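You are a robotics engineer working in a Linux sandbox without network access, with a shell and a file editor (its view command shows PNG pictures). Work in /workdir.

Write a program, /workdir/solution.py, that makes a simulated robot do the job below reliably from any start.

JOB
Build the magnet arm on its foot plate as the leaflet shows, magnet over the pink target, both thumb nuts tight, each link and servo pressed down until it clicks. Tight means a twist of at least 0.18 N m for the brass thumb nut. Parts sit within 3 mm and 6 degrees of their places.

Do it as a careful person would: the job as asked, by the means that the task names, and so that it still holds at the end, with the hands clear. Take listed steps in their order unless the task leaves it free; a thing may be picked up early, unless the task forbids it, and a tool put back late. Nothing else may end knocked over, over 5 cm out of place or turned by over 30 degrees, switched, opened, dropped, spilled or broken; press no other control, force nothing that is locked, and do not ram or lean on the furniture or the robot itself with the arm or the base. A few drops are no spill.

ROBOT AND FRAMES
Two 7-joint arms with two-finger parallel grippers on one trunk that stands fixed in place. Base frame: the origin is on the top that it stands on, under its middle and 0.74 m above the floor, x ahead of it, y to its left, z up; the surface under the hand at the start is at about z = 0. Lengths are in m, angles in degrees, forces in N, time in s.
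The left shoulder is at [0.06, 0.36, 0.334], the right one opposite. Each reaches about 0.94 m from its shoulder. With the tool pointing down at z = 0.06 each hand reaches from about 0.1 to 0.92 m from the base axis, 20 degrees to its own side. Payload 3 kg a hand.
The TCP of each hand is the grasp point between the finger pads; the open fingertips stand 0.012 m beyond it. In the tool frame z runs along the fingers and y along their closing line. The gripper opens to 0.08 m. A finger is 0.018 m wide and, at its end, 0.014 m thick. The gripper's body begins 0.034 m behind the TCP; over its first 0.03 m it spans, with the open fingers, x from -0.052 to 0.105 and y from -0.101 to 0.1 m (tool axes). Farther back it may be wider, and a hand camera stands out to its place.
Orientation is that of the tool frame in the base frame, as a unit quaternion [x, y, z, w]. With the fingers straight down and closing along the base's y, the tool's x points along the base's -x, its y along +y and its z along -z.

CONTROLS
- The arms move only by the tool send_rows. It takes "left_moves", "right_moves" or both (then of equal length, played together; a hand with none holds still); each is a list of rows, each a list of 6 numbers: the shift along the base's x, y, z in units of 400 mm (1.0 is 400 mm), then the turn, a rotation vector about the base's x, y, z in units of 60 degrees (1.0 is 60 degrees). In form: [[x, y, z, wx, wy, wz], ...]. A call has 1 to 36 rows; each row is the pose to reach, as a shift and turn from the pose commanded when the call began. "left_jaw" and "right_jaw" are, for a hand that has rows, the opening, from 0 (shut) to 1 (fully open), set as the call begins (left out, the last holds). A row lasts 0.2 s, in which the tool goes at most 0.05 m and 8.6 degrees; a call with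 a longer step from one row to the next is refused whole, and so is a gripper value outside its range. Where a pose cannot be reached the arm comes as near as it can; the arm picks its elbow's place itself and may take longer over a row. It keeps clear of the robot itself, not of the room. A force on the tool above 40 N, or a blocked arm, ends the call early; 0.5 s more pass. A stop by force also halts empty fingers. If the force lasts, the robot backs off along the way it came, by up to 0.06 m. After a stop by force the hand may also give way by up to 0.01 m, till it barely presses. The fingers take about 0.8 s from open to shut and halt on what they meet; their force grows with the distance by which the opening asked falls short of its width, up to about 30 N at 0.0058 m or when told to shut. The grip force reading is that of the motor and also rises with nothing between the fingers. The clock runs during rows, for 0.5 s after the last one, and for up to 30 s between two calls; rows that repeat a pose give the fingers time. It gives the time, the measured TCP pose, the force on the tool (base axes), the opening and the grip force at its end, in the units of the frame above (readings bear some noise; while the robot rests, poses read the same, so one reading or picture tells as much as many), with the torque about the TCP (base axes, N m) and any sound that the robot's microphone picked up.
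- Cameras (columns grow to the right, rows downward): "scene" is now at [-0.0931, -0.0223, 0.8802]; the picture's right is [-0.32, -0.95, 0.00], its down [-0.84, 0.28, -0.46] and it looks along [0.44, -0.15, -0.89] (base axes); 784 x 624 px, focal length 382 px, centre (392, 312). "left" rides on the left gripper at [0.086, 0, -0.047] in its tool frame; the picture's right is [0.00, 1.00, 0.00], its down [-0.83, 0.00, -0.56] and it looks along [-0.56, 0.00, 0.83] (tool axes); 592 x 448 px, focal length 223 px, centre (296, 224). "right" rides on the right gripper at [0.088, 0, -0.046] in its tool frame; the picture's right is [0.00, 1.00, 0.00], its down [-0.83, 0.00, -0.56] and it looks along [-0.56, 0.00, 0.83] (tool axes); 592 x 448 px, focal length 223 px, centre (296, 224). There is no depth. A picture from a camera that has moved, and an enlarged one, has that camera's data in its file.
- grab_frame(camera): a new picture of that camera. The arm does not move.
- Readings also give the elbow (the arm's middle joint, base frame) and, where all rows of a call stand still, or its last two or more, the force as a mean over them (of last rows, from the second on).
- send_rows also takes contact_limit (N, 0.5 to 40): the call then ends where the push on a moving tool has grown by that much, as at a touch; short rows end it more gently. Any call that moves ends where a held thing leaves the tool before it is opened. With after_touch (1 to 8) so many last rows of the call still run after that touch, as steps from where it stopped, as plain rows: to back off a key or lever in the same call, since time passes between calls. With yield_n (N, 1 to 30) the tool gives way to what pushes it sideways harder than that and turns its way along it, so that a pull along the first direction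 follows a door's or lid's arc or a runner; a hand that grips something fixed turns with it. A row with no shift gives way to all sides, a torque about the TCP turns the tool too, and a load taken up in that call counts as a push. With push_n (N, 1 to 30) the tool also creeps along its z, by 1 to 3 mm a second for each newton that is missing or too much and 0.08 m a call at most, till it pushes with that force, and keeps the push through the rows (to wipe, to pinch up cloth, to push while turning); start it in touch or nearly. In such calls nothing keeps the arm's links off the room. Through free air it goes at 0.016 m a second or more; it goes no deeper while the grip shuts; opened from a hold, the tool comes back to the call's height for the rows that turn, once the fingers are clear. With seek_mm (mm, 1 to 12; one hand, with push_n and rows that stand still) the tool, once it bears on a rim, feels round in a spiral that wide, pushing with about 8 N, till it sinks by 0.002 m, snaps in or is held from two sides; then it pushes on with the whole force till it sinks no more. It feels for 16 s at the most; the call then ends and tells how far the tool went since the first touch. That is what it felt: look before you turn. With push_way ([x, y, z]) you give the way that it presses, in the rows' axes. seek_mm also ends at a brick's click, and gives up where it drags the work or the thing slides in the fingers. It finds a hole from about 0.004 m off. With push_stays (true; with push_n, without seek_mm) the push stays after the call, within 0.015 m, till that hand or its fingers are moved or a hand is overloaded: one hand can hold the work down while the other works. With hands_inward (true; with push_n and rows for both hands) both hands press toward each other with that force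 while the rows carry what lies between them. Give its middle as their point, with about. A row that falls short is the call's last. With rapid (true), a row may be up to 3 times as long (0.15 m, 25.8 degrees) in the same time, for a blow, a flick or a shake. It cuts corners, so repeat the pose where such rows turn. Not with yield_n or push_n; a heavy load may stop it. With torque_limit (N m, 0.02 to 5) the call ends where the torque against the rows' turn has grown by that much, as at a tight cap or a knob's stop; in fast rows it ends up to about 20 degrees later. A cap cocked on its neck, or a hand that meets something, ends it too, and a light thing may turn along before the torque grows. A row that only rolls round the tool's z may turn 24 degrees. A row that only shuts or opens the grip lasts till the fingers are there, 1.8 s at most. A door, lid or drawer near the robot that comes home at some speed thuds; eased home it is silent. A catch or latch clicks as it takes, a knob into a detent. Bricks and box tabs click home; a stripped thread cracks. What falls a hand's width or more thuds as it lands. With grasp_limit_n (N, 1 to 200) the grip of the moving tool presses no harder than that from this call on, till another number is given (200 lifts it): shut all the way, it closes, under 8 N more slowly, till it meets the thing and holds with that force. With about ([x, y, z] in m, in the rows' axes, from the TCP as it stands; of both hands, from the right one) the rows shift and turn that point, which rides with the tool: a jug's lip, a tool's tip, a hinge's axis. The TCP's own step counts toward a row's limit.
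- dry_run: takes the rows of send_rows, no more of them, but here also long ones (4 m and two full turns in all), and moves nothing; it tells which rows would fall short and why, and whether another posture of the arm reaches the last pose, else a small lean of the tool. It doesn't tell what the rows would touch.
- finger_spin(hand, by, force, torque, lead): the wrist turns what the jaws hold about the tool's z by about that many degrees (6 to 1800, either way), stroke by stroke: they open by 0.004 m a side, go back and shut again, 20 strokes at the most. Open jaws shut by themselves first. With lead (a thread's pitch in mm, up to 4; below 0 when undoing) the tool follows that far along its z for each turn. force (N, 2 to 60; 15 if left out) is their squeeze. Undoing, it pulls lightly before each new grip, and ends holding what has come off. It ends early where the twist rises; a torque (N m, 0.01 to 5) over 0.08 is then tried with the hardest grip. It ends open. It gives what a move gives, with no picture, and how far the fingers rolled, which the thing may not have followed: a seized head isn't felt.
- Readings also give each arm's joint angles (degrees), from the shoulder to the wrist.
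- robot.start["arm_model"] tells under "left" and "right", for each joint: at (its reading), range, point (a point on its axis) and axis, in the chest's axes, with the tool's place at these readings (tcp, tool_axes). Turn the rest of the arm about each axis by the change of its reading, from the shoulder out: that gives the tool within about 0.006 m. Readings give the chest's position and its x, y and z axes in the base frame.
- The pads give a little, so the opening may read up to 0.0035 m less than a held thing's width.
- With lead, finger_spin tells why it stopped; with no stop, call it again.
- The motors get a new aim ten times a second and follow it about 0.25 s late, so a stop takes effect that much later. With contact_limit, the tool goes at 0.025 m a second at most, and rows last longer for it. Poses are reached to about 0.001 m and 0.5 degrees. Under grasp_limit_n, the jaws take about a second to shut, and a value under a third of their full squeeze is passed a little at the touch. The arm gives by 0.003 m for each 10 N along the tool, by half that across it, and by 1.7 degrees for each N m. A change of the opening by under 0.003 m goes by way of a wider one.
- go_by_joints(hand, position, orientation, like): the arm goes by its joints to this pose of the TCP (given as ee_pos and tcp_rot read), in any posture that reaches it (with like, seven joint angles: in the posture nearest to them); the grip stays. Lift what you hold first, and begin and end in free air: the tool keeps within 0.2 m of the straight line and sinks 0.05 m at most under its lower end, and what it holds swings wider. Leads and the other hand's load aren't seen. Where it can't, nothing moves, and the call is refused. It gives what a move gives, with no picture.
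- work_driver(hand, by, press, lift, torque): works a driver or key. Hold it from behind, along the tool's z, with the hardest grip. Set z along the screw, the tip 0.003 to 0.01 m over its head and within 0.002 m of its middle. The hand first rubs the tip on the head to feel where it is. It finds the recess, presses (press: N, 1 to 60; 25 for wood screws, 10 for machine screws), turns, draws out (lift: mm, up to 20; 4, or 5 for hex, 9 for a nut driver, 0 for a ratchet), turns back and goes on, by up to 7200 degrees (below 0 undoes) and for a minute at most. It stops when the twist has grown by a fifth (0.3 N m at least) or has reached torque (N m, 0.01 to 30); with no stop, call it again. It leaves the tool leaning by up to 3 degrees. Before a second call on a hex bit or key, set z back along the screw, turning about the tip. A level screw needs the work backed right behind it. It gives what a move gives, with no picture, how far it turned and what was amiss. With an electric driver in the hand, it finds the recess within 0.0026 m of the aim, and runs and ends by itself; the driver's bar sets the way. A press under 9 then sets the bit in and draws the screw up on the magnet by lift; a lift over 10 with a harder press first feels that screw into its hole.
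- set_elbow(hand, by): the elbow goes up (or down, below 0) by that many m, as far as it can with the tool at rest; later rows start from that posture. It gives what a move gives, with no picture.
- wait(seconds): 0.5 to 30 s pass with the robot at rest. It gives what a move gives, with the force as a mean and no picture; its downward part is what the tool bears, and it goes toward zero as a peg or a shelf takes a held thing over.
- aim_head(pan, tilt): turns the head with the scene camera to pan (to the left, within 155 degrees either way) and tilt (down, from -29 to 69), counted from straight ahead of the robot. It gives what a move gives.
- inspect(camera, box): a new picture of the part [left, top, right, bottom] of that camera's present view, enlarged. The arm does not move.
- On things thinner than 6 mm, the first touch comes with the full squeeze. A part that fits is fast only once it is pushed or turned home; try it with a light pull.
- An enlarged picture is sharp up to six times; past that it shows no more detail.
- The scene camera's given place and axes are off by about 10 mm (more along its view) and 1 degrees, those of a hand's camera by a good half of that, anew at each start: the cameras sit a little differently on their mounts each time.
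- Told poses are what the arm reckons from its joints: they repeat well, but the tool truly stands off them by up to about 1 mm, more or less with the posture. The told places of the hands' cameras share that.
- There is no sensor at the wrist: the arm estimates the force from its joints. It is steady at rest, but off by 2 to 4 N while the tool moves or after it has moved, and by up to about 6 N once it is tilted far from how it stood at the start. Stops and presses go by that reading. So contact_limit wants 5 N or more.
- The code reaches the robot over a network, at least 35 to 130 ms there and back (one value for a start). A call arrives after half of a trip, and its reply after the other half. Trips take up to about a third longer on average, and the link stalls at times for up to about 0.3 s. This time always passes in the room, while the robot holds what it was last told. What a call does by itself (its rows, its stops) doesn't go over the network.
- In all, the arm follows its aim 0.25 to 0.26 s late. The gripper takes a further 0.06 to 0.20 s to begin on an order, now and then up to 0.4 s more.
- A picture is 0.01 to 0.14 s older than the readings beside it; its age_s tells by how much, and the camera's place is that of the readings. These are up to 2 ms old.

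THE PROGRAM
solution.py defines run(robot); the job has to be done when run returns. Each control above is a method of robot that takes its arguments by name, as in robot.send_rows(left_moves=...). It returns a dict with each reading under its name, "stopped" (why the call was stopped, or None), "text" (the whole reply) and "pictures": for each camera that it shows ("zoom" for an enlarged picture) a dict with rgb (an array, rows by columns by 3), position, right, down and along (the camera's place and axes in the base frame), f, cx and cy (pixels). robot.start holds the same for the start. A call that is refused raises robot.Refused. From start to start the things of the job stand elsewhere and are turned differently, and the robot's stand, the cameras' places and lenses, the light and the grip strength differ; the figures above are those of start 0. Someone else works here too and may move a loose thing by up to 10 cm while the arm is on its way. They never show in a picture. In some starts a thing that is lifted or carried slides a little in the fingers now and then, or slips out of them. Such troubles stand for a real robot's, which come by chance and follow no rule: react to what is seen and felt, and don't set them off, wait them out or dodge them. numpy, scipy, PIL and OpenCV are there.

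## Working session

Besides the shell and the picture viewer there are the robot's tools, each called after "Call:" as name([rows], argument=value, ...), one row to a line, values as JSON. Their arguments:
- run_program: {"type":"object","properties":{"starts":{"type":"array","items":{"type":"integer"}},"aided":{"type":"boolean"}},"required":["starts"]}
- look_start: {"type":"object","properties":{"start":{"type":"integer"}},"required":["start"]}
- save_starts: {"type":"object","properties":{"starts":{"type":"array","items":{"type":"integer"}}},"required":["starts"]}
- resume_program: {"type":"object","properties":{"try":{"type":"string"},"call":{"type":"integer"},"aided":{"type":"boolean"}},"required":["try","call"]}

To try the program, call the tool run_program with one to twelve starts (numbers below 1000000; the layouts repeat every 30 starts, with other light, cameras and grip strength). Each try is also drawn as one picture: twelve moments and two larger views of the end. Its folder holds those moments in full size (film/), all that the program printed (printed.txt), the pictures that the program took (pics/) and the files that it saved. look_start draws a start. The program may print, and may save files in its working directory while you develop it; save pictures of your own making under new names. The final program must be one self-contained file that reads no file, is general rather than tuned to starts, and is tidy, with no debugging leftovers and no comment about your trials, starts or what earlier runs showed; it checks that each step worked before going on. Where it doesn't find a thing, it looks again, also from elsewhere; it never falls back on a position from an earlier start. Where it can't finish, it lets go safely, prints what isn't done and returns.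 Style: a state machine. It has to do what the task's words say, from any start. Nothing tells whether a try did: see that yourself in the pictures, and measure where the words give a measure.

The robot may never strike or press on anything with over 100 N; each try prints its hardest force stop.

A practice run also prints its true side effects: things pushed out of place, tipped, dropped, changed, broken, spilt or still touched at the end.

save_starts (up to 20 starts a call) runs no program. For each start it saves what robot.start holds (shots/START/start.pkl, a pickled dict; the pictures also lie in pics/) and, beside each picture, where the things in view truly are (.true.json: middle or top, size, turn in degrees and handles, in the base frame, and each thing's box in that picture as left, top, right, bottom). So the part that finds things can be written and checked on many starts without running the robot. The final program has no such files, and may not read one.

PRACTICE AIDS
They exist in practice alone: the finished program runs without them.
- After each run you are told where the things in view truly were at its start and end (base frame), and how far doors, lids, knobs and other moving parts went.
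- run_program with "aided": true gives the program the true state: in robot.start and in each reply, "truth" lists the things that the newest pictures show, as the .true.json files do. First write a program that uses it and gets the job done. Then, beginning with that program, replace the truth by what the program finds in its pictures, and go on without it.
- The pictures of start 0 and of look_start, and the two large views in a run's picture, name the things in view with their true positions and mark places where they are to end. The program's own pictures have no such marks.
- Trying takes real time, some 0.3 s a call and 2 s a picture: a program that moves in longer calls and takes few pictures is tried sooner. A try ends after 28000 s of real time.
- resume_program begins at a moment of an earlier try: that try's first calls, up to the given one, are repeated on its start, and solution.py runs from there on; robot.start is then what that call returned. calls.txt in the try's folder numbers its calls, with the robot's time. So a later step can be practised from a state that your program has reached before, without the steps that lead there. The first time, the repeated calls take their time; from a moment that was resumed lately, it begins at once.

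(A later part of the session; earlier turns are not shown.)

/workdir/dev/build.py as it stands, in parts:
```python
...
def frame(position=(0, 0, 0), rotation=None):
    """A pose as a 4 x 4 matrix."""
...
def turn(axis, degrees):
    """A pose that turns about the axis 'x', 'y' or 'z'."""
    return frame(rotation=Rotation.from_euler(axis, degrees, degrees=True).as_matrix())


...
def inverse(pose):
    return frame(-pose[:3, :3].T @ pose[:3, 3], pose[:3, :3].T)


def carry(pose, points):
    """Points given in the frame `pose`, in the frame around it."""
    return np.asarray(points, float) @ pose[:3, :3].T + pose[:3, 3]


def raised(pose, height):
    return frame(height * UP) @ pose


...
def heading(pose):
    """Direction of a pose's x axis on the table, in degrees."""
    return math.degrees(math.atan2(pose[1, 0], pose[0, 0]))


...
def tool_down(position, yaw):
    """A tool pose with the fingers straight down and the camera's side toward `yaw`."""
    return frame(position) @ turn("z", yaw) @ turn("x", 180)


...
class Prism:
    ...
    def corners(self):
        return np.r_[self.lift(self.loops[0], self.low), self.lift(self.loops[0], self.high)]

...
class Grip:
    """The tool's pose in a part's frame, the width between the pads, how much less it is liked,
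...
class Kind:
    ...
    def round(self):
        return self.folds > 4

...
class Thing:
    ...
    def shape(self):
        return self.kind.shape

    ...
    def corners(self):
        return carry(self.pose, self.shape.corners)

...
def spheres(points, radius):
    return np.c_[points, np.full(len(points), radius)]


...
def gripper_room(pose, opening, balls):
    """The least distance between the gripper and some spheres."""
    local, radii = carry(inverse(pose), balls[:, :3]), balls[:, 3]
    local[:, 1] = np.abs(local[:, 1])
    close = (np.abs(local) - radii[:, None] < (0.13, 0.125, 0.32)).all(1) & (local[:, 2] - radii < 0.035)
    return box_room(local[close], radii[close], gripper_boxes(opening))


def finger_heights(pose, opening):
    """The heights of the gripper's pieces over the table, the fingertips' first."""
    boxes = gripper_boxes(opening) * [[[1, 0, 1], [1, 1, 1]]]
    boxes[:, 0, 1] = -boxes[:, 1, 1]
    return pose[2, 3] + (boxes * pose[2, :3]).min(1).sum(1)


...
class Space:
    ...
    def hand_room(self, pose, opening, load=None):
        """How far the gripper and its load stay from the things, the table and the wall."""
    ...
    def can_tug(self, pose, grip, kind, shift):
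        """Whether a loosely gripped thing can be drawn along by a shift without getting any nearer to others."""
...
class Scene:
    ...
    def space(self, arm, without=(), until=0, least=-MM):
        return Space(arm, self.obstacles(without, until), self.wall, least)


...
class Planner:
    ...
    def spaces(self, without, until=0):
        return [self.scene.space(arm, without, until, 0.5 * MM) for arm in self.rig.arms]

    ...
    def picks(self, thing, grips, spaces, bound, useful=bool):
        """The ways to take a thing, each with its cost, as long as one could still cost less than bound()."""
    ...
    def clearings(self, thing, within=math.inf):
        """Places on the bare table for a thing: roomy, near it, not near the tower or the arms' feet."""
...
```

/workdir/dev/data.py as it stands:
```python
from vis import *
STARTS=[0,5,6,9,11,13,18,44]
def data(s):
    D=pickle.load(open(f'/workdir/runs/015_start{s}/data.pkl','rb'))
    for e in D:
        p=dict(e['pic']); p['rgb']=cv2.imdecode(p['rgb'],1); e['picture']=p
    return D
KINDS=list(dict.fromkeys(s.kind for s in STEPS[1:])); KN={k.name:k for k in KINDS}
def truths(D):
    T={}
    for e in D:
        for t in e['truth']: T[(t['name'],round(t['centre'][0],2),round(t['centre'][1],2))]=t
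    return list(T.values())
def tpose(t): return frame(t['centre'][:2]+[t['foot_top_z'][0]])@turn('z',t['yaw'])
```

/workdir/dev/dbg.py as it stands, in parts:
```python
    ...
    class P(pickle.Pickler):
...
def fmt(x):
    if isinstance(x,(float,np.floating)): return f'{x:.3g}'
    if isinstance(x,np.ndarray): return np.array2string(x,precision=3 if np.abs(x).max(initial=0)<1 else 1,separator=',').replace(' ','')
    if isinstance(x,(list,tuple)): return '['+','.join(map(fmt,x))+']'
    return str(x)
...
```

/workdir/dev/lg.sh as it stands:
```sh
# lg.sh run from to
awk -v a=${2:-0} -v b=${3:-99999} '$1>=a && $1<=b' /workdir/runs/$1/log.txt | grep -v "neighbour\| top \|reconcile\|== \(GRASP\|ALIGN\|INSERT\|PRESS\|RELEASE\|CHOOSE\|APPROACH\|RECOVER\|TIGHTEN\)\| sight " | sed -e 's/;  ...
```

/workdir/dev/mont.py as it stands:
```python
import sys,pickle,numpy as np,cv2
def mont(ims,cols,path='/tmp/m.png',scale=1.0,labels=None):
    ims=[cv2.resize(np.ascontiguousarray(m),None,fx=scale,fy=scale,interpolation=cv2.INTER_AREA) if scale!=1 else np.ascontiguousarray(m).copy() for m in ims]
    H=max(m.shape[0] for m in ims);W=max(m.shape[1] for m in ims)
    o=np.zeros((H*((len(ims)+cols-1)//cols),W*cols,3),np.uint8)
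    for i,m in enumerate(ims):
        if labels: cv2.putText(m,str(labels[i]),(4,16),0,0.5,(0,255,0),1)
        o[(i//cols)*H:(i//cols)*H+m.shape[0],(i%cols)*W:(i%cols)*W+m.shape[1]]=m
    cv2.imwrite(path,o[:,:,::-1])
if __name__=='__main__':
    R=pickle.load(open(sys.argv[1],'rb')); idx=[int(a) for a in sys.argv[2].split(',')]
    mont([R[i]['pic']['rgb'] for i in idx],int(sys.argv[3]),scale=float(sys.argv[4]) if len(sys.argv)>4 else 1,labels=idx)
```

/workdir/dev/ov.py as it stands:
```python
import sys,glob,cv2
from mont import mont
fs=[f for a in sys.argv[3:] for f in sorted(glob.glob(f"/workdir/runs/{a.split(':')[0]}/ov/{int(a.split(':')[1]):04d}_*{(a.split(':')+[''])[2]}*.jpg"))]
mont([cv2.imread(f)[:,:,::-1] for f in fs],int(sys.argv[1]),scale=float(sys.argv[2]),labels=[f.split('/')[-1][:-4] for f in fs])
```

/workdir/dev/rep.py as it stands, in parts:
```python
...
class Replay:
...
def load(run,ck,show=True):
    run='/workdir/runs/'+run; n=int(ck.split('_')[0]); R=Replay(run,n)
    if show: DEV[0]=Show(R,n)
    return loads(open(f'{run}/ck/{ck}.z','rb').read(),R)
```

Call:
resume_program(try="026_start68", call=491, aided=true)

```text
start 68: the program ran to its end; ended at 830 s after 31 calls; force stops 0; side effects: arm red link is still touched; picture: runs/030_start68/film.png
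truly, at the start (base frame, m): base servo middle [0.162, -0.043, 0.024], turned -122.0 degrees; red magnet coil middle [0.317, 0.316, 0.027], turned -8.0 degrees; steel magnet core middle [0.213, -0.3, 0.047], turned 64.0 degrees; brass thumb nut middle [0.228, 0.131, 0.008], turned 146.0 degrees; brass thumb nut middle [0.228, 0.206, 0.008], turned 152.0 degrees; grey turntable middle [0.384, 0.327, 0.011], turned -65.0 degrees; shoulder servo middle [0.174, 0.051, 0.026], turned 0.0 degrees; red link middle [0.389, -0.203, 0.055], turned -173.0 degrees; elbow servo middle [0.311, -0.199, 0.021], turned -180.0 degrees; yellow link middle [0.258, -0.052, 0.018], turned -89.0 degrees; blue magnet bracket middle [0.448, -0.147, 0.006], turned 79.0 degrees; magnet arm leaflet middle [0.609, -0.015, 0.133], turned -90.0 degrees; gear drive leaflet middle [0.593, 0.45, 0.133], turned -90.0 degrees; drilled wood block middle [0.213, -0.3, 0.025], turned -116.0 degrees
truly, at the end (base frame, m): base servo middle [0.355, 0.03, 0.037], turned -90.0 degrees; red magnet coil middle [0.317, 0.316, 0.027], turned -8.0 degrees; steel magnet core middle [0.213, -0.3, 0.047], turned 64.0 degrees; brass thumb nut middle [0.354, 0.073, 0.057], turned 171.0 degrees; brass thumb nut middle [0.354, -0.013, 0.057], turned -179.0 degrees; grey turntable middle [0.355, 0.03, 0.064], turned -91.0 degrees; shoulder servo middle [0.355, 0.03, 0.088], turned -90.0 degrees; red link middle [0.354, 0.032, 0.144], turned -90.0 degrees; elbow servo middle [0.352, 0.035, 0.209], turned -91.0 degrees; yellow link middle [0.464, -0.037, 0.014], turned -72.0 degrees; blue magnet bracket middle [0.444, -0.148, 0.006], turned 87.0 degrees; magnet arm leaflet middle [0.609, -0.015, 0.133], turned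 -90.0 degrees; drilled wood block middle [0.213, -0.3, 0.025], turned -116.0 degrees
ch as was asked; the commanded pose now lies on the row's line, as far along as the tool got
[([0.464, -0.037, 0.014], -72.0, 90)]
[0.463,-0.036,0.015] 89.99796014964049
501 769s    touch off [0.3,-0.1,-5.3] 0.3deg F [1.6,0.9,-1.3] T [-0.08,0.13,0.13] w 0.0
502 770s    send_rows {'contact_limit': 12} stopped in row 5 (right hand): the force on the tool changed by as much as was asked; the commanded pose now lies on the row's line, as far along as the tool got
502 770s    drag off [-6.6,13.5,-5.4] 0.8deg F [2.5,-0.7,-0.9] T [0.09,-0.03,0.18] w 0.0
503 772s    send_rows {'contact_limit': 12} stopped in row 3 (right hand): the force on the tool changed by as much as was asked; the commanded pose now lies on the row's line, as far along as the tool got
503 772s    drag off [-6.8,13.4,-4.6] 1.0deg F [1.9,-0.7,-1.1] T [0.02,0.,0.11] w 0.0
504 773s    send_rows {'contact_limit': 12} stopped in row 3 (right hand): the force on the tool changed by as much as was asked; the commanded pose now lies on the row's line, as far along as the tool got
504 773s    drag off [-7.3,14.2,-4.8] 1.4deg F [4.7,-0.8,0.3] T [0.2,0.47,0.3] w 0.0
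505 775s    send_rows {} None heard: pop
508 775s  fit right yellow link score 0.69 n1610 px/mm 3.2 at [0.462,-0.045,0.015] -74.0 tilt 90.2 err [0.3,-0.1,1.5] yaw -0.0 truetilt 90 top 0.859 paint 0.946 spill 0 guesses 26
516 820s    send_rows {'contact_limit': 6} stopped in row 8 (right hand): the force on the tool changed by as much as was asked; the commanded pose now lies on the row's line, as far along as the tool got
516 820s    touch off [0.6,-0.6,-1.4] 0.4deg F [1.5,0.6,3.] T [-0.03,0.06,0.1] w 0.0
517 822s    drag off [-5.,31.,-1.1] 1.1deg F [2.4,-7.2,-0.3] T [0.32,-0.07,0.51] w 0.0
518 823s    send_rows {'contact_limit': 12} stopped in row 3 (right hand): the force on the tool changed by as much as was asked; the commanded pose now lies on the row's line, as far along as the tool got
518 823s    drag off [-5.5,31.3,-1.3] 1.3deg F [-0.3,-3.1,1.5] T [0.26,-0.11,0.29] w 0.0
519 824s    send_rows {'contact_limit': 12} stopped in row 3 (right hand): the force on the tool changed by as much as was asked; the commanded pose now lies on the row's line, as far along as the tool got
519 824s    drag off [-5.7,31.,-1.3] 1.1deg F [0.,-3.9,1.1] T [0.3,0.04,0.35] w 0.0
523 826s  fit right yellow link score 0.75 n1510 px/mm 3.3 at [0.463,-0.036,0.015] -72.2 tilt 90.0 err [-0.5,0.7,1.3] yaw -0.2 truetilt 90 top 0.915 paint 0.954 spill 0 guesses 28
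```

```bash
cd /workdir/runs/030_start68; head -c 2500 printed.txt; ls pics film
```

```text
2 8.459602797826442 right 0 0 [0.487,0.027,0.049]
before 0.3361456364277044 [0.496,0.029,0.014] -105.43099284255075 125.65504173578329

stopped in row 5 (right hand): the force on the tool changed by as much as was asked; the commanded pose now lies on the row's line, as far along as the tool got
stopped in row 3 (right hand): the force on the tool changed by as much as was asked; the commanded pose now lies on the row's line, as far along as the tool got
stopped in row 3 (right hand): the force on the tool changed by as much as was asked; the commanded pose now lies on the row's line, as far along as the tool got
[([0.462, -0.045, 0.014], -74.0, 90)]
[0.462,-0.045,0.015] 90.20327399007641
11 4.978381520416725 right 0 0.02 [0.458,-0.028,0.042]
before 0.7515750169554203 [0.462,-0.045,0.015] -74.02850479448423 89.98476243060594
stopped in row 8 (right hand): the force on the tool changed by as much as was asked; the commanded pose now lies on the row's line, as far along as the tool got

stopped in row 3 (right hand): the force on the tool changed by as much as was asked; the commanded pose now lies on the row's line, as far along as the tool got
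stopped in row 3 (right hand): the force on the tool changed by as much as was asked; the commanded pose now lies on the row's line, as far along as the tool got
[([0.464, -0.037, 0.014], -72.0, 90)]
[0.463,-0.036,0.015] 89.99796014964049
501 769s    touch off [0.3,-0.1,-5.3] 0.3deg F [1.6,0.9,-1.3] T [-0.08,0.13,0.13] w 0.0
502 770s    send_rows {'contact_limit': 12} stopped in row 5 (right hand): the force on the tool changed by as much as was asked; the commanded pose now lies on the row's line, as far along as the tool got
502 770s    drag off [-6.6,13.5,-5.4] 0.8deg F [2.5,-0.7,-0.9] T [0.09,-0.03,0.18] w 0.0
503 772s    send_rows {'contact_limit': 12} stopped in row 3 (right hand): the force on the tool changed by as much as was asked; the commanded pose now lies on the row's line, as far along as the tool got
503 772s    drag off [-6.8,13.4,-4.6] 1.0deg F [1.9,-0.7,-1.1] T [0.02,0.,0.11] w 0.0
504 773s    send_rows {'contact_limit': 12} stopped in row 3 (right hand): the force on the tool changed by as much as was asked; the commanded pose now lies on the row's line, as far along as the tool got
504 773s    drag off [-7.3,14.2,-4.8] 1.4deg F [4.7,-0.8,0.3] T [0.2,0.47,0.3] w 0.0
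505 775s    send_rows {} None heard: pop
508 775s  fit right yellow link score 0.69 n1610 px/mm 3.2 at [0.462,-0.045,0.015] -74.0 tifilm:
00_0s.png
01_40s.png
02_65s.png
03_100s.png
04_144s.png
05_181s.png
06_252s.png
07_316s.png
08_436s.png
09_626s.png
10_695s.png
11_830s.png

pics:
542_zoom.json
542_zoom.png
550_zoom.json
550_zoom.png
557_right.json
557_right.png
558_right.json
558_right.png
559_zoom.json
559_zoom.png
566_zoom.json
566_zoom.png
573_right.json
573_right.png
574_right.json
574_right.png
575_zoom.json
575_zoom.png
```

View /workdir/runs/030_start68/film.png

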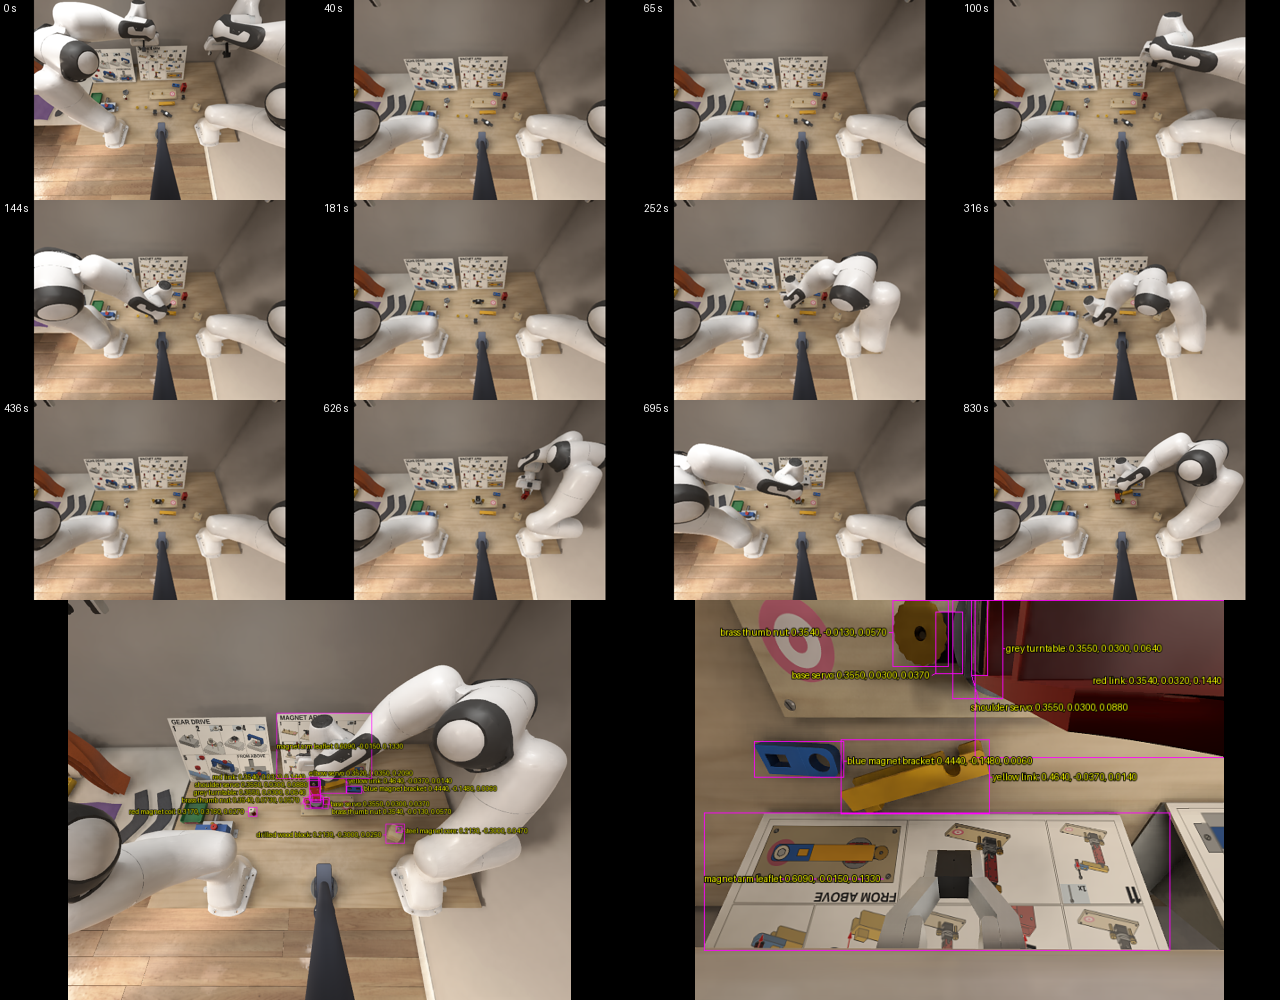

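```bash
cd /workdir/dev; export OMP_NUM_THREADS=1 OPENBLAS_NUM_THREADS=1; cat > _a.py <<'E'
from rep import *
j=load('026_start68','492_CHOOSE',False); P=j.planner; sc=j.scene
t=[t for t in sc.loose if t.kind is YELLOW_LINK][0]
print(fmt(t.middle),fmt(t.pose[:3,:3]),[(fmt(l.pose[:2,3]),heading(l.pose)) for l in sc.leaflets],fmt(t.corners.max(0)))
def loose_grips(self, random,W,N):
        skin, own = carry(self.pose, self.shape.skin), spheres(carry(self.pose, self.shape.cloud), 0)
        for spot, (yaw, swing, roll) in zip(random.choice(skin, N), random.uniform((0, -55, -30), (360, 55, 30), (N, 3))):
            pose, width = tool_down(spot, yaw) @ turn("y", swing) @ turn("x", roll) @ inverse(PAD), 0.0
            for _ in range(3):
                pose = raised(pose, max(0, MM - finger_heights(pose, width + 11 * MM)[0]))
                x, y, z = carry(inverse(pose), skin).T / MM
                held, near = y[(np.abs(x) < 7) & (z < 9.5) & (z > -10)], y[(np.abs(x) < 11) & (z < 13)]
                if not len(held):
                    break
                pose, width = pose @ frame((0, (near.min() + near.max()) / 2 * MM, 0)), np.ptp(near) * MM
            else:
                wedge = np.ptp(near) - np.ptp(held)
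                if wedge < W and 4 * MM < width < 0.072 and gripper_room(pose, width + 4 * MM, own) > 0:
                    yield Grip(inverse(self.pose) @ pose, width, wedge + abs(roll) / 10, False, True)
gs=list(loose_grips(t,np.random.default_rng(0),40,6000)); print(len(gs),sum(g.cost<8 for g in gs))
for sc.caution in (1,0.3,0):
    sp=P.spaces([t]); ok=[g for g in gs if sp[0].hand_room(t.pose@g.pose,g.opening)>0.0005]
    print(sc.caution,len(ok)); pk=list(P.picks(t,ok,sp,lambda:1e9)); print(len(pk))
    for s,g,c in sorted(pk,key=lambda x:x[2])[:8]:
        p=t.pose@g.pose; print(s.arm.name,round(c),round(g.cost,1),round(g.width*1000),'pad',fmt(carry(g.pose,PAD[:3,3])*1000),'closing',fmt(g.pose[:3,1]),'z',fmt(p[:3,2]))
E
python -B _a.py
```

```text
[0.489,0.03,0.015] [[-0.221,-0.591,0.776],
[-0.975,0.134,-0.176],
[0.,-0.795,-0.606]] [('[0.514,-0.014]', -91.0), ('[0.498,0.456]', -89.00000000000001)] [0.518,0.103,0.038]
3413 1679
1 38
45
right 12 7.9 45 pad [57.1,-10.1,4.] closing [-0.834,0.121,-0.539] z [0.114,0.275,-0.954]
right 16 5.9 39 pad [69.7,-5.3,9.1] closing [0.406,0.815,-0.414] z [0.351,0.226,-0.909]
right 18 10.4 29 pad [59.2,-17.6,1.7] closing [-0.903,-0.418,-0.102] z [0.109,0.382,-0.918]
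right 18 11.5 34 pad [61.2,-16.1,2.2] closing [-0.87,-0.156,-0.468] z [0.257,0.413,-0.874]
right 19 15.9 40 pad [54.2,-16.6,-2.1] closing [-0.965,-0.147,-0.215] z [0.154,0.226,-0.962]
right 20 11.0 28 pad [66.4,-12.,-1.5] closing [-0.813,-0.145,-0.564] z [0.082,0.475,-0.876]
right 20 13.2 23 pad [64.2,8.3,-1.4] closing [-0.907,-0.086,-0.413] z [0.139,0.325,-0.936]
right 22 12.6 70 pad [42.6,-13.1,9.5] closing [-0.913,-0.326,-0.246] z [0.094,0.397,-0.913]
0.3 85
103
right 11 8.5 25 pad [66.8,-13.9,-0.1] closing [-0.709,0.338,-0.619] z [-0.003,0.123,-0.992]
left 11 5.1 15 pad [-59.8,-14.9,2.7] closing [-0.485,0.79,-0.375] z [0.311,-0.257,-0.915]
right 12 7.9 45 pad [57.1,-10.1,4.] closing [-0.834,0.121,-0.539] z [0.114,0.275,-0.954]
right 16 4.4 46 pad [60.4,-4.3,10.7] closing [0.473,0.751,-0.461] z [0.314,0.059,-0.948]
right 16 5.9 39 pad [69.7,-5.3,9.1] closing [0.406,0.815,-0.414] z [0.351,0.226,-0.909]
right 18 10.4 29 pad [59.2,-17.6,1.7] closing [-0.903,-0.418,-0.102] z [0.109,0.382,-0.918]
left 18 6.1 39 pad [-60.,-3.9,3.4] closing [-0.298,0.872,-0.387] z [0.459,-0.127,-0.879]
right 18 11.5 34 pad [61.2,-16.1,2.2] closing [-0.87,-0.156,-0.468] z [0.257,0.413,-0.874]
0 115
135
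left 11 5.1 15 pad [-59.8,-14.9,2.7] closing [-0.485,0.79,-0.375] z [0.311,-0.257,-0.915]
right 11 8.5 25 pad [66.8,-13.9,-0.1] closing [-0.709,0.338,-0.619] z [-0.003,0.123,-0.992]
right 12 7.9 45 pad [57.1,-10.1,4.] closing [-0.834,0.121,-0.539] z [0.114,0.275,-0.954]
right 13 4.4 46 pad [60.4,-4.3,10.7] closing [0.473,0.751,-0.461] z [0.314,0.059,-0.948]
right 16 5.9 39 pad [69.7,-5.3,9.1] closing [0.406,0.815,-0.414] z [0.351,0.226,-0.909]
right 17 9.1 30 pad [65.8,-14.4,4.8] closing [0.606,-0.33,0.724] z [0.044,0.258,-0.965]
right 17 10.3 27 pad [50.2,-14.3,1.1] closing [-0.65,-0.666,0.366] z [0.15,0.337,-0.929]
right 18 10.4 29 pad [59.2,-17.6,1.7] closing [-0.903,-0.418,-0.102] z [0.109,0.382,-0.918]
```

```bash
cd /workdir/dev; export OMP_NUM_THREADS=1 OPENBLAS_NUM_THREADS=1; cat >> _a.py <<'E'
sc.caution=0.3; sp=P.spaces([t]); pk=sorted(P.picks(t,[g for g in gs if sp[0].hand_room(t.pose@g.pose,g.opening)>0.0005],sp,lambda:1e9),key=lambda x:x[2])
shifts = [(place - t.middle) * (1, 1, 0) for within in (0.12, 0.25) for place in P.clearings(t, within)]
print(fmt(shifts))
for s,g,c in pk[:12]:
    print(s.arm.name,round(c),[int(bool(s.can_tug(t.pose@g.pose,g,t.kind,sh))) for sh in shifts],[(a,d) for a in range(0,360,15) for d in (.03,.06,.1,.16) if s.can_tug(t.pose@g.pose,g,t.kind,d*turn('z',a)[:3,0])])
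E
python -B _a.py | tail -13 | cut -c1-420
```

```text
[[-0.109,0.18,-0.],[-0.169,0.18,-0.]]
right 11 [0, 0] [(90, 0.03), (105, 0.03), (120, 0.03), (135, 0.03), (225, 0.03), (225, 0.06), (240, 0.03), (240, 0.06), (255, 0.03), (255, 0.06), (270, 0.03), (270, 0.06)]
left 11 [0, 0] [(90, 0.03), (90, 0.06), (90, 0.1), (105, 0.03), (105, 0.06), (105, 0.1), (105, 0.16), (120, 0.03), (120, 0.06), (120, 0.1), (135, 0.03), (135, 0.06), (150, 0.03), (240, 0.03), (255, 0.03)]
right 12 [0, 0] [(90, 0.03), (105, 0.03), (120, 0.03), (135, 0.03), (150, 0.03), (210, 0.03), (225, 0.03), (225, 0.06), (240, 0.03), (240, 0.06), (255, 0.03), (255, 0.06), (270, 0.03), (270, 0.06)]
right 16 [0, 0] [(210, 0.03), (225, 0.03), (240, 0.03), (255, 0.03), (255, 0.06), (270, 0.03), (270, 0.06)]
right 16 [0, 0] [(150, 0.03), (210, 0.03), (225, 0.03), (240, 0.03), (255, 0.03), (255, 0.06), (270, 0.03), (270, 0.06)]
right 18 [0, 0] [(165, 0.03), (180, 0.03), (195, 0.03), (210, 0.03), (210, 0.06), (225, 0.03), (225, 0.06), (240, 0.03), (240, 0.06), (255, 0.03), (255, 0.06), (270, 0.03), (270, 0.06)]
left 18 [0, 0] [(90, 0.03), (90, 0.06), (105, 0.03), (105, 0.06), (120, 0.03)]
right 18 [0, 0] [(150, 0.03), (165, 0.03), (180, 0.03), (195, 0.03), (210, 0.03), (210, 0.06), (225, 0.03), (225, 0.06), (240, 0.03), (240, 0.06), (255, 0.03), (255, 0.06), (270, 0.03), (270, 0.06)]
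left 18 [0, 0] [(105, 0.03), (105, 0.06), (105, 0.1), (105, 0.16), (120, 0.03), (225, 0.03), (240, 0.03)]
right 19 [0, 0] [(90, 0.03), (105, 0.03), (120, 0.03), (120, 0.06), (135, 0.03), (150, 0.03), (165, 0.03), (180, 0.03), (195, 0.03), (210, 0.03), (210, 0.06), (225, 0.03), (225, 0.06), (240, 0.03), (240, 0.06), (255, 0.03), (255, 0.06), (270, 0.03), (270, 0.06)]
right 19 [0, 0] [(150, 0.03), (165, 0.03), (180, 0.03), (195, 0.03), (210, 0.03), (210, 0.06), (225, 0.03), (225, 0.06), (240, 0.03), (240, 0.06), (255, 0.03), (255, 0.06), (270, 0.03), (270, 0.06)]
right 20 [0, 0] [(90, 0.03), (105, 0.03), (120, 0.03), (135, 0.03), (150, 0.03), (165, 0.03), (180, 0.03), (195, 0.03), (210, 0.03), (210, 0.06), (225, 0.03), (225, 0.06), (240, 0.03), (240, 0.06), (255, 0.03), (255, 0.06), (270, 0.03), (270, 0.06)]
```

```bash
cd /workdir/dev; sh lg.sh 026_start62 520 600 200 | head -50; echo; grep -n "DROP\|TROUBLE\|PLAN" ../runs/026_start60/log.txt | cut -c1-190 | tail -22
```

```text
520 750s DROP swing red coil [0.341,0.193,0.137]
521 752s send_rows {right_jaw: 0.47000000000000003} None heard: thud
522 753s TROUBLE the red coil slipped out of the right hand
525 757s == SEARCH 
528 757s PLAN MOVE red coil left grip p17 lean -20>60 tilt 80>0>0 cost 42.4 short 0.0 caution 1.0 from [0.339,0.196] to [0.36,0.31,0.]
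536 774s fit left red coil 0.65 n345 x6.1 tilt 83.1 err [1.3,0.2,-0.4] yaw -3.8 truetilt 84
539 777s fit left red coil 0.67 n282 x8.2 tilt 83.4 err [1.6,0.,-0.2] yaw -4.0 truetilt 84
541 780s down off [-0.302,-0.57,0.756] 0.4deg F [-0.4,-0.3,-1.] T [-0.07,-0.19,-0.08] w 38.4
542 781s shut off [-0.302,-0.57,0.756] 0.4deg F [-0.6,-0.9,-1.3] T [-0.04,-0.21,-0.01] w 25.9 0.027
545 784s refused go_by_joints
546 784s refused go_by_joints
547 784s refused go_by_joints
548 784s refused go_by_joints
549 784s refused go_by_joints
550 784s refused go_by_joints
551 784s refused go_by_joints
551 784s TROUBLE there is no clear way for the left arm
552 784s refused go_by_joints
553 784s refused go_by_joints
554 784s refused go_by_joints
555 784s refused go_by_joints
556 784s refused go_by_joints
557 784s refused go_by_joints
558 784s refused go_by_joints
558 784s TROUBLE there is no clear way for the left arm
559 784s refused go_by_joints
560 784s refused go_by_joints
561 784s refused go_by_joints
562 784s refused go_by_joints
563 784s refused go_by_joints
564 784s refused go_by_joints
565 784s refused go_by_joints
565 784s TROUBLE there is no clear way for the left arm
568 818s fit left red coil 0.77 n118 x7.9 tilt 82.6 err [1.9,0.2,0.1] yaw -6.0 truetilt 84 moved [-0.2,1.4,0.3,-0.2,8.9,-0.3]
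568 818s == SET_DOWN 
571 822s send_rows {contact_limit: 6} row 4 (left hand): TOUCH
571 822s set off [0.213,-0.157,0.452] 0.4deg F [-1.6,-0.4,-0.9] T [-0.08,-0.21,-0.15] w 25.9
574 825s fit left red coil 0.66 n324 x6.7 tilt 83.1 err [1.4,0.,-0.2] yaw -3.0 truetilt 84
574 825s PLAN MOVE red coil right grip p16 lean -23>60 tilt 83>0>0 cost 43.2 short 0.0 caution 1.0 from [0.338,0.192] to [0.36,0.25,0.]
583 845s fit right red coil 0.68 n350 x5.8 tilt 83.1 err [1.2,-0.8,-0.1] yaw -1.3 truetilt 84
586 848s fit right red coil 0.60 n302 x8.1 tilt 83.3 err [0.979,-0.988,0.056] yaw -1.6 truetilt 84
588 851s down off [0.571,-0.049,0.382] 0.4deg F [-1.7,1.5,2.2] T [-0.14,-0.23,0.33] w 38.1
589 852s shut off [0.471,-0.149,0.282] 0.4deg F [-1.5,1.7,1.7] T [-0.2,-0.18,0.32] w 25.6 0.027
596 864s fit right red coil 0.72 n120 x8.0 tilt 0.6 err [0.302,0.518,-0.084] yaw -12.4 truetilt 1 moved [0.8,0.2,0.7,3.7,7.2,6.4]
596 864s == SET_DOWN 
599 868s set off [-0.623,0.507,0.085] 0.7deg F [-1.5,1.2,3.3] T [-0.05,-0.12,-0.07] w 25.6

254:419 610s PLAN elbow servo right grip 20 lean 30>30 tilt 0>0>0 cost 17.3 short 0.0 caution 1.0 from [0.201,-0.521] to [0.353,-0.17,0.185]
265:433 627s DROP swing elbow servo [0.257,-0.502,0.107]
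267:435 629s TROUBLE the elbow servo slipped out of the right hand
272:440 634s PLAN elbow servo right grip 7 lean 30>30 tilt 0>0>0 cost 18.4 short 0.0 caution 1.0 from [0.258,-0.501] to [0.353,-0.17,0.185]
295:468 670s PLAN MOVE yellow link right grip 67 lean 45>45 tilt 0>0>0 cost 17.1 short 0.0 caution 1.0 from [0.237,-0.32] to [0.28,0.03,0.]
312:491 705s PLAN yellow link left grip 0 lean 0>0 tilt 0>0>0 cost 4.7 short 0.0 caution 1.0 from [0.28,0.03] to [0.353,-0.211,0.206]
323:508 728s DROP swing yellow link [0.304,-0.057,0.288]
325:510 731s TROUBLE the yellow link slipped out of the left hand
331:516 735s PLAN MOVE yellow link left grip p430 lean -31>60 tilt 91>0>0 cost 18.2 short 0.0 caution 1.0 from [0.207,0.032] to [0.28,0.03,0.]
339:526 764s TROUBLE the fingers met something over the yellow link
344:532 770s PLAN MOVE yellow link left grip p471 lean 30>-40 tilt 90>20>0 cost 21.3 short 0.0 caution 1.0 from [0.206,0.031] to [0.339,0.031,0.005]
360:554 819s PLAN yellow link left grip 0 lean -0>0 tilt 0>0>0 cost 7.6 short 0.0 caution 1.0 from [0.34,0.028] to [0.353,-0.211,0.206]
383:580 858s PLAN blue magnet bracket right grip 17 lean 15>15 tilt 0>0>0 cost 12.8 short 0.0 caution 1.0 from [0.355,-0.458] to [0.353,-0.287,0.23]
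406:613 895s PLAN red magnet coil left grip 7 lean -1>0 tilt 1>0>0 cost 4.4 short 0.0 caution 1.0 from [0.403,0.171] to [0.353,-0.307,0.2]
416:629 914s DROP swing red magnet coil [0.434,0.119,0.069]
417:631 917s TROUBLE the red magnet coil slipped out of the left hand
422:636 921s PLAN red magnet coil left grip 7 lean -0>0 tilt 0>0>0 cost 5.6 short 0.0 caution 1.0 from [0.434,0.118] to [0.353,-0.307,0.2]
427:643 928s TROUBLE the red magnet coil is not where it was
432:648 932s PLAN MOVE red magnet coil left grip p143 lean 38>-45 tilt 83>0>0 cost 19.8 short 0.0 caution 1.0 from [0.36,0.169] to [0.36,0.09,0.]
448:668 964s PLAN red magnet coil right grip 7 lean -1>0 tilt 1>0>0 cost 6.3 short 0.0 caution 1.0 from [0.359,0.09] to [0.353,-0.307,0.2]
470:697 1002s PLAN steel magnet core right grip 8 lean 15>15 tilt 0>0>0 cost 10.4 short 0.0 caution 1.0 from [0.318,-0.598] to [0.353,-0.307,0.178]
474:701 1006s PLAN steel magnet core right grip 8 lean 15>15 tilt 0>0>0 cost 9.4 short 0.0 caution 1.0 from [0.319,-0.597] to [0.353,-0.307,0.178]
```

```bash
cd /workdir/dev; sh lg.sh 026_start60 516 532 200; sh lg.sh 026_start60 629 648 200;  awk '$1>=629 && $1<=648' ../runs/026_start60/log.txt | grep " top " | cut -c1-220; grep -n "^54[4-9]\|^55[0-2]" ../runs/026_start62/calls.txt | cut -c1-420; cat > _a.py <<'E'
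from rep import *
R=Replay('/workdir/runs/026_start62',0)
for n in range(542,553):
    r=R.rec[n]; print(n,r[1],{k:fmt(np.array(v)) for k,v in r[2].items() if k in('position','like')},r[3] and (r[3]['left_ee_pos'],r[3]['left_joint angles']))
E
python -B _a.py
```

```text
516 735s PLAN MOVE yellow link left grip p430 lean -31>60 tilt 91>0>0 cost 18.2 short 0.0 caution 1.0 from [0.207,0.032] to [0.28,0.03,0.]
521 755s fit left yellow link 0.88 n1326 x3.2 tilt 90.1 err [-0.1,-1.7,1.4] yaw -0.5 truetilt 90
524 761s fit left yellow link 0.84 n1372 x3.4 tilt 89.9 err [-0.1,-1.4,1.4] yaw -0.5 truetilt 90
526 764s send_rows {contact_limit: 9} row 6 (left hand): TOUCH
526 764s down off [0.8,-0.3,17.1] 0.2deg F [-1.1,0.5,0.4] T [0.02,-0.35,-0.05] w 29.1
526 764s TROUBLE the fingers met something over the yellow link
530 770s == SEARCH 
532 770s PLAN MOVE yellow link left grip p471 lean 30>-40 tilt 90>20>0 cost 21.3 short 0.0 caution 1.0 from [0.206,0.031] to [0.339,0.031,0.005]
629 914s DROP swing red coil [0.434,0.119,0.069]
631 917s TROUBLE the red coil slipped out of the left hand
634 921s == SEARCH 
636 921s PLAN red coil left grip 7 lean -0>0 tilt 0>0>0 cost 5.6 short 0.0 caution 1.0 from [0.434,0.118] to [0.353,-0.307,0.2]
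640 925s fit left red coil 0.76 n344 x6.1 tilt 0.1 err [0.4,-1.6,-0.5] yaw -1.0
643 928s fit left red coil 0.07 n364 x6.7 tilt 0.4 err [54.1,-36.6,13.3] yaw 0.0 truetilt 84
643 928s TROUBLE the red coil is not where it was
646 932s == SEARCH 
648 932s PLAN MOVE red coil left grip p143 lean 38>-45 tilt 83>0>0 cost 19.8 short 0.0 caution 1.0 from [0.36,0.169] to [0.36,0.09,0.]
636 921s  fit left red magnet coil score 0.73 n161 px/mm 5.7 at [0.434,0.118,0.026] 0.0 tilt 0.1 err [0.3,-1.8,-1.2] yaw -1.0 top 0.563 paint 0.646 spill 0 guesses 1
648 932s  fit left red magnet coil score 0.53 n203 px/mm 5.7 at [0.382,0.154,0.012] -30.0 tilt 82.7 err [-0.4,-1.8,-0.3] yaw -0.0 truetilt 84 top 0.595 paint 0.557 spill 0 guesses 3
544:544 784.4 s send_rows
545:545 816.8 s go_by_joints
546:546 818.1 s go_by_joints
547:547 818.2 s inspect
548:548 819.1 s send_rows
549:549 820.6 s send_rows
550:550 822.2 s send_rows
551:551 823.2 s send_rows
552:552 824.6 s send_rows
542 send_rows {} ([0.3067, 0.2325, 0.0225], [51.1, 14.1, -18.5, 162.2, 149.8, 21.1, -164.8])
543 send_rows {} ([0.3074, 0.2327, 0.0468], [50.9, 7.9, -18.2, 163.6, 147.1, 16.2, -162.5])
544 send_rows {} ([0.3073, 0.2322, 0.1671], [82.8, -30.6, -43.6, 169.2, 119.1, -18.9, -134.2])
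545 go_by_joints {'position': '[0.412,0.101,0.266]', 'like': '[68.4,-25.,-32.5,158.7,83.8,15.2,-106.3]'} None
546 go_by_joints {'position': '[0.417,0.087,0.287]', 'like': '[68.5,-25.7,-32.4,156.8,83.4,17.5,-107.3]'} None
547 go_by_joints {'position': '[0.38,0.157,0.181]', 'like': '[65.4,-17.6,-28.7,165.2,81.3,7.9,-102.8]'} None
548 go_by_joints {'position': '[0.437,0.113,0.269]', 'like': '[60.4,-21.4,-28.,156.4,75.8,18.5,-90.7]'} None
549 go_by_joints {'position': '[0.437,0.113,0.269]', 'like': '[60.4,-21.4,-28.,156.4,75.8,18.5,-90.7]'} None
550 go_by_joints {'position': '[0.417,0.087,0.287]', 'like': '[68.5,-25.7,-32.4,156.8,83.4,17.5,-107.3]'} None
551 go_by_joints {'position': '[0.412,0.101,0.266]', 'like': '[68.4,-25.,-32.5,158.7,83.8,15.2,-106.3]'} None
552 go_by_joints {'position': '[0.412,0.101,0.266]', 'like': '[68.4,-25.,-32.5,158.7,83.8,15.2,-106.3]'} None
```

```bash
cd /workdir/dev; export OMP_NUM_THREADS=1 OPENBLAS_NUM_THREADS=1; cat > _a.py <<'E'
from rep import *
j=load('026_start60','524_GRASP',False); p=j.plan; t=p.thing; pose=t.pose@p.grip.pose
print(fmt(p.retreat),fmt(pose[:3,2]),fmt(pose[:3,1]),fmt(carry(p.grip.pose,PAD[:3,3])*1000),fmt(p.grip.pose[:3,:3]))
own=spheres(carry(t.pose,t.shape.skin),0); sp=j.scene.space(p.arm,[t])
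for d in np.arange(0,.04,.004): q=frame(d*p.retreat)@pose; print(round(d*1000),round(gripper_room(q,p.grip.opening,own)*1000,1),round(sp.hand_room(q,p.grip.opening)*1000,1))
print([(o.kind.name,fmt(o.middle)) for o in j.scene.loose])
E
python -B _a.py; python -B ov.py 2 1 026_start60:521 026_start60:524
```

```text
[0.,0.,1.] [-0.378,0.325,-0.867] [-0.65,-0.76,-0.002] [57.,0.,32.] [[0.,1.,0.],
[0.5,-0.,0.9],
[0.9,0.,-0.5]]
0 -2.3 3.8
4 -2.2 5.3
8 -2.2 7.0
12 -2.3 8.9
16 -2.2 11.4
20 1.2 14.6
24 4.6 18.0
28 8.1 21.6
32 11.6 25.3
36 15.0 29.1
[('red magnet coil', '[0.403,0.17,0.025]'), ('blue magnet bracket', '[0.355,-0.458,0.005]'), ('wood block', '[0.318,-0.598,0.026]'), ('steel magnet core', '[0.318,-0.598,0.048]'), ('yellow link', '[0.221,0.02,0.015]')]
```

View /tmp/m.png

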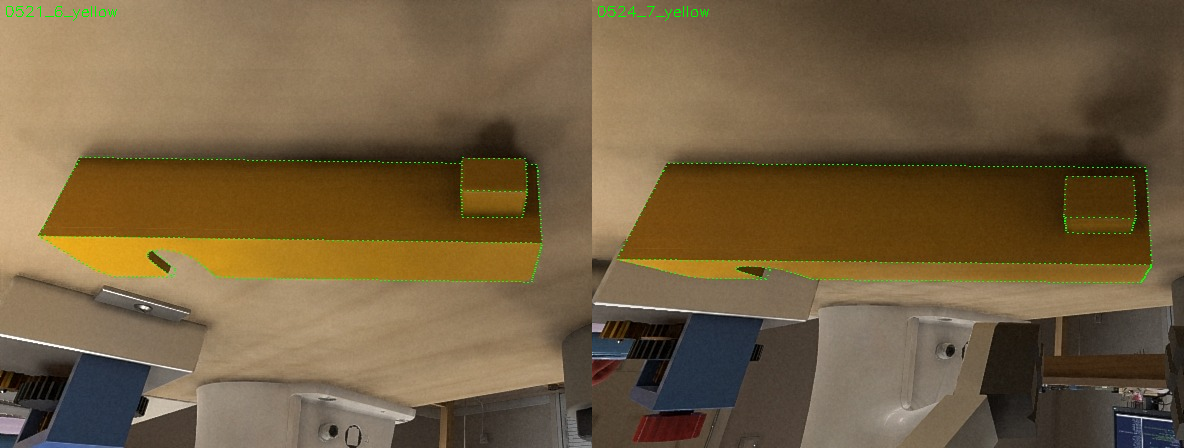

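```bash
cd /workdir/dev; grep -n "wall" ../src/*.py | cut -c1-170; sed -n 1,60p p1.py
```

```text
../src/h_space.py:49:    """Spheres on everything that one arm has to keep clear of while the other is parked, and the side wall.
../src/h_space.py:52:    def __init__(self, arm, obstacles, wall, least):
../src/h_space.py:53:        self.arm, self.kinematics, self.wall, self.least, self.known = arm, arm.kinematics, wall, least, {}
../src/h_space.py:61:        """How far the gripper and its load stay from the things, the table and the wall."""
../src/h_space.py:63:        room = min(table_room(pose, opening), body[:, 1].min() - self.wall - 0.02)
../src/h_space.py:77:        """For many postures: how far the arm from elbow to wrist stays from the things, the table and the wall."""
../src/h_space.py:81:        room = np.minimum(np.minimum(things, robot), np.minimum(points[..., 2], points[..., 1] - self.wall - 0.015))
../src/i_finding.py:68:        """Where the table meets the side wall: the wood's yellow ends there."""
../src/i_finding.py:76:    def read_paints(self, wall, known):
../src/i_finding.py:78:        table = (self.X[:, None] > -0.04) & (self.X[:, None] < 0.72) & (self.Y > wall + 0.005)
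../src/j_scene.py:9:        self.wall, self.caution = -math.inf, 1.0
../src/j_scene.py:64:        return Space(arm, self.obstacles(without, until), self.wall, least)
../src/j_scene.py:124:        """Finds the leaflets and the side wall in a wide picture."""
../src/j_scene.py:127:        self.scene.wall = ground.right_edge(self.scene.leaflets)
../src/j_scene.py:128:        DEV[0].log("landmarks", [(l.pose[:2, 3], heading(l.pose)) for l in self.scene.leaflets], self.scene.wall)  #D
../src/j_scene.py:132:        for y in sorted(np.arange(self.scene.wall + 0.15, 0.5, 0.27), key=lambda y: abs(y - first)):
../src/j_scene.py:142:        ground.read_paints(self.scene.wall, self.known(camera))
../src/l_job.py:71:        """Takes the arms out of the head's view and finds the leaflets, the wall and the foot plate."""
../src/l_job.py:149:        spots = [np.array([x, y, 0]) for x in (0.14, 0.36) for y in np.arange(self.scene.wall + 0.14, 0.5, 0.22)]
from data import *
import json,sys,time
from multiprocessing import Pool
def truth(s):
    T={}
    for c in ('scene','left','right'):
        for t in json.load(open(f'/workdir/shots/{s}/pics/000_{c}.true.json'))['things']: T[(t['name'],tuple(t['centre']))]=t
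    if s in STARTS: return truths(data(s))
    return list(T.values())
class Fake:
    class Refused(Exception): pass
    def __init__(s,st): s.det=0; s.start=dict(st); s.r=dict(st,stopped=None,text=''); s.n=0
    def put(s,h,T,j): s.r=dict(s.r); s.r[h+'_ee_pos']=T[:3,3]; s.r[h+'_tcp_rot']=Rotation.from_matrix(T[:3,:3]).as_quat(); s.r[h+'_joint angles']=j; return s.r
    def go_by_joints(s,hand,position,orientation,like): s.n+=1; return s.put(hand,frame(position,Rotation.from_quat(orientation).as_matrix()),np.array(like))
    def send_rows(s,**k):
        for a in s.rig.arms:
            if a.name+'_moves' in k:
                w=np.array(k[a.name+'_moves'][-1])*np.repeat([.4,math.pi/3],3); T=a.pose; T=frame(T[:3,3]+w[:3],Rotation.from_rotvec(w[3:]).as_matrix()@T[:3,:3]); J=a.kinematics.postures(T); G,ok=a.kinematics.glide(a.joints,T)
                if ok[0] and (G>a.kinematics.low+2).all() and (G<a.kinematics.high-2).all(): J=G
                if not len(J): raise s.Refused('unreachable')
                s.put(a.name,T,J[np.abs(J-a.joints).max(1).argmin()])
                if a.name+'_jaw' in k: s.r[a.name+'_grip_width']=k[a.name+'_jaw']*.08
        return s.r
def world(s):
    R=Fake(pickle.load(open(f'/workdir/shots/{s}/start.pkl','rb'))); j=Job(R); R.rig=j.rig; sc=j.scene; T=truth(s)
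    for a in j.rig.arms: a.glide(raised(a.pose,.08))
    j.park_both()
    ly=[t for t in T if t['name']=='magnet arm leaflet'][0]['centre'][1]; ty=pickle.load(open('ty.pkl','rb'))[s]
    sc.built=[Thing(PLATE,frame([.355,ty,0])@turn('z',-90))]; sc.wall=ty-.61; sc.bare[:]=(Ground.X[:,None]>0.0)&(Ground.X[:,None]<.6)&(Ground.Y>sc.wall)&(Ground.Y<.5)
    for t in T:
        if t['name'] in KN: sc.loose.append(Thing(KN[t['name']],tpose(t)))
        elif 'wood' in t['name']: sc.loose.append(Thing(BLOCK,tpose(t)))
        elif 'leaflet' in t['name']: sc.leaflets.append(Thing(CARD,tpose(t)@frame([0,-.0965,0])))

    return j,R
OFF=.168
_g=Space.grow
def grow(s,*a): s.arm.rig.robot.det+=1; return _g(s,*a)
Space.grow=grow
def one(s):
    j,R=world(s); sc=j.scene; out=[]; t0=time.process_time(); fails=0
    while len(sc.built)<len(STEPS):
        n=len(sc.built)
        if STEPS[n].kind in sc.missing() and not any(t.kind is STEPS[n].kind for t in sc.loose): sc.built.append(Thing(STEPS[n].kind,sc.seat(n))); out.append('-'); continue
        p=None
        try:
            R.det=0; j.choose(); p=j.plan; a,th,g=p.arm,p.thing,p.grip
            j.free_space(a); pose,acc=j.pick_access(sc.space(a,[th])); a.jaws(g.opening); sc.space(a).travel(acc.far,acc.joints); a.glide(pose)
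            a.jaws(g.width); sc.forget(th); a.load=Load(th.kind,inverse(g.pose),g.width); a.shift(lift_of(th.kind)*UP); sp=sc.space(a); sp.travel(*j.sight_line(sp,j.tool_at_goal())); a.glide(j.tool_at_goal()); j.let_go(Thing(th.kind,p.goal))
            (sc.built if p.step else sc.loose).append(Thing(th.kind,p.goal))
            lean=round(math.degrees(math.acos(min(1,-g.pose[2,2]))))
            out.append(f"{'' if p.step else 'MOVE'}{th.kind.name.split()[0][:4]}:{a.name[0]}{p.cost:.0f}"+(f'/{lean}' if lean else '')+(f'~{R.det}' if R.det else ''))
        except Trouble as e:
            out.append(f'[{STEPS[n].kind.name}: {e}]'); fails+=1
            if p:
                j.planner.dislike(p); p.arm.load=None
                if p.thing not in sc.loose: sc.loose.append(p.thing)
                p.arm.shift(.05*UP)
            if not p or fails>6:
                sc.forget([t for t in sc.loose if t.kind is STEPS[n].kind][0]); sc.built.append(Thing(STEPS[n].kind,sc.seat(n)))
```

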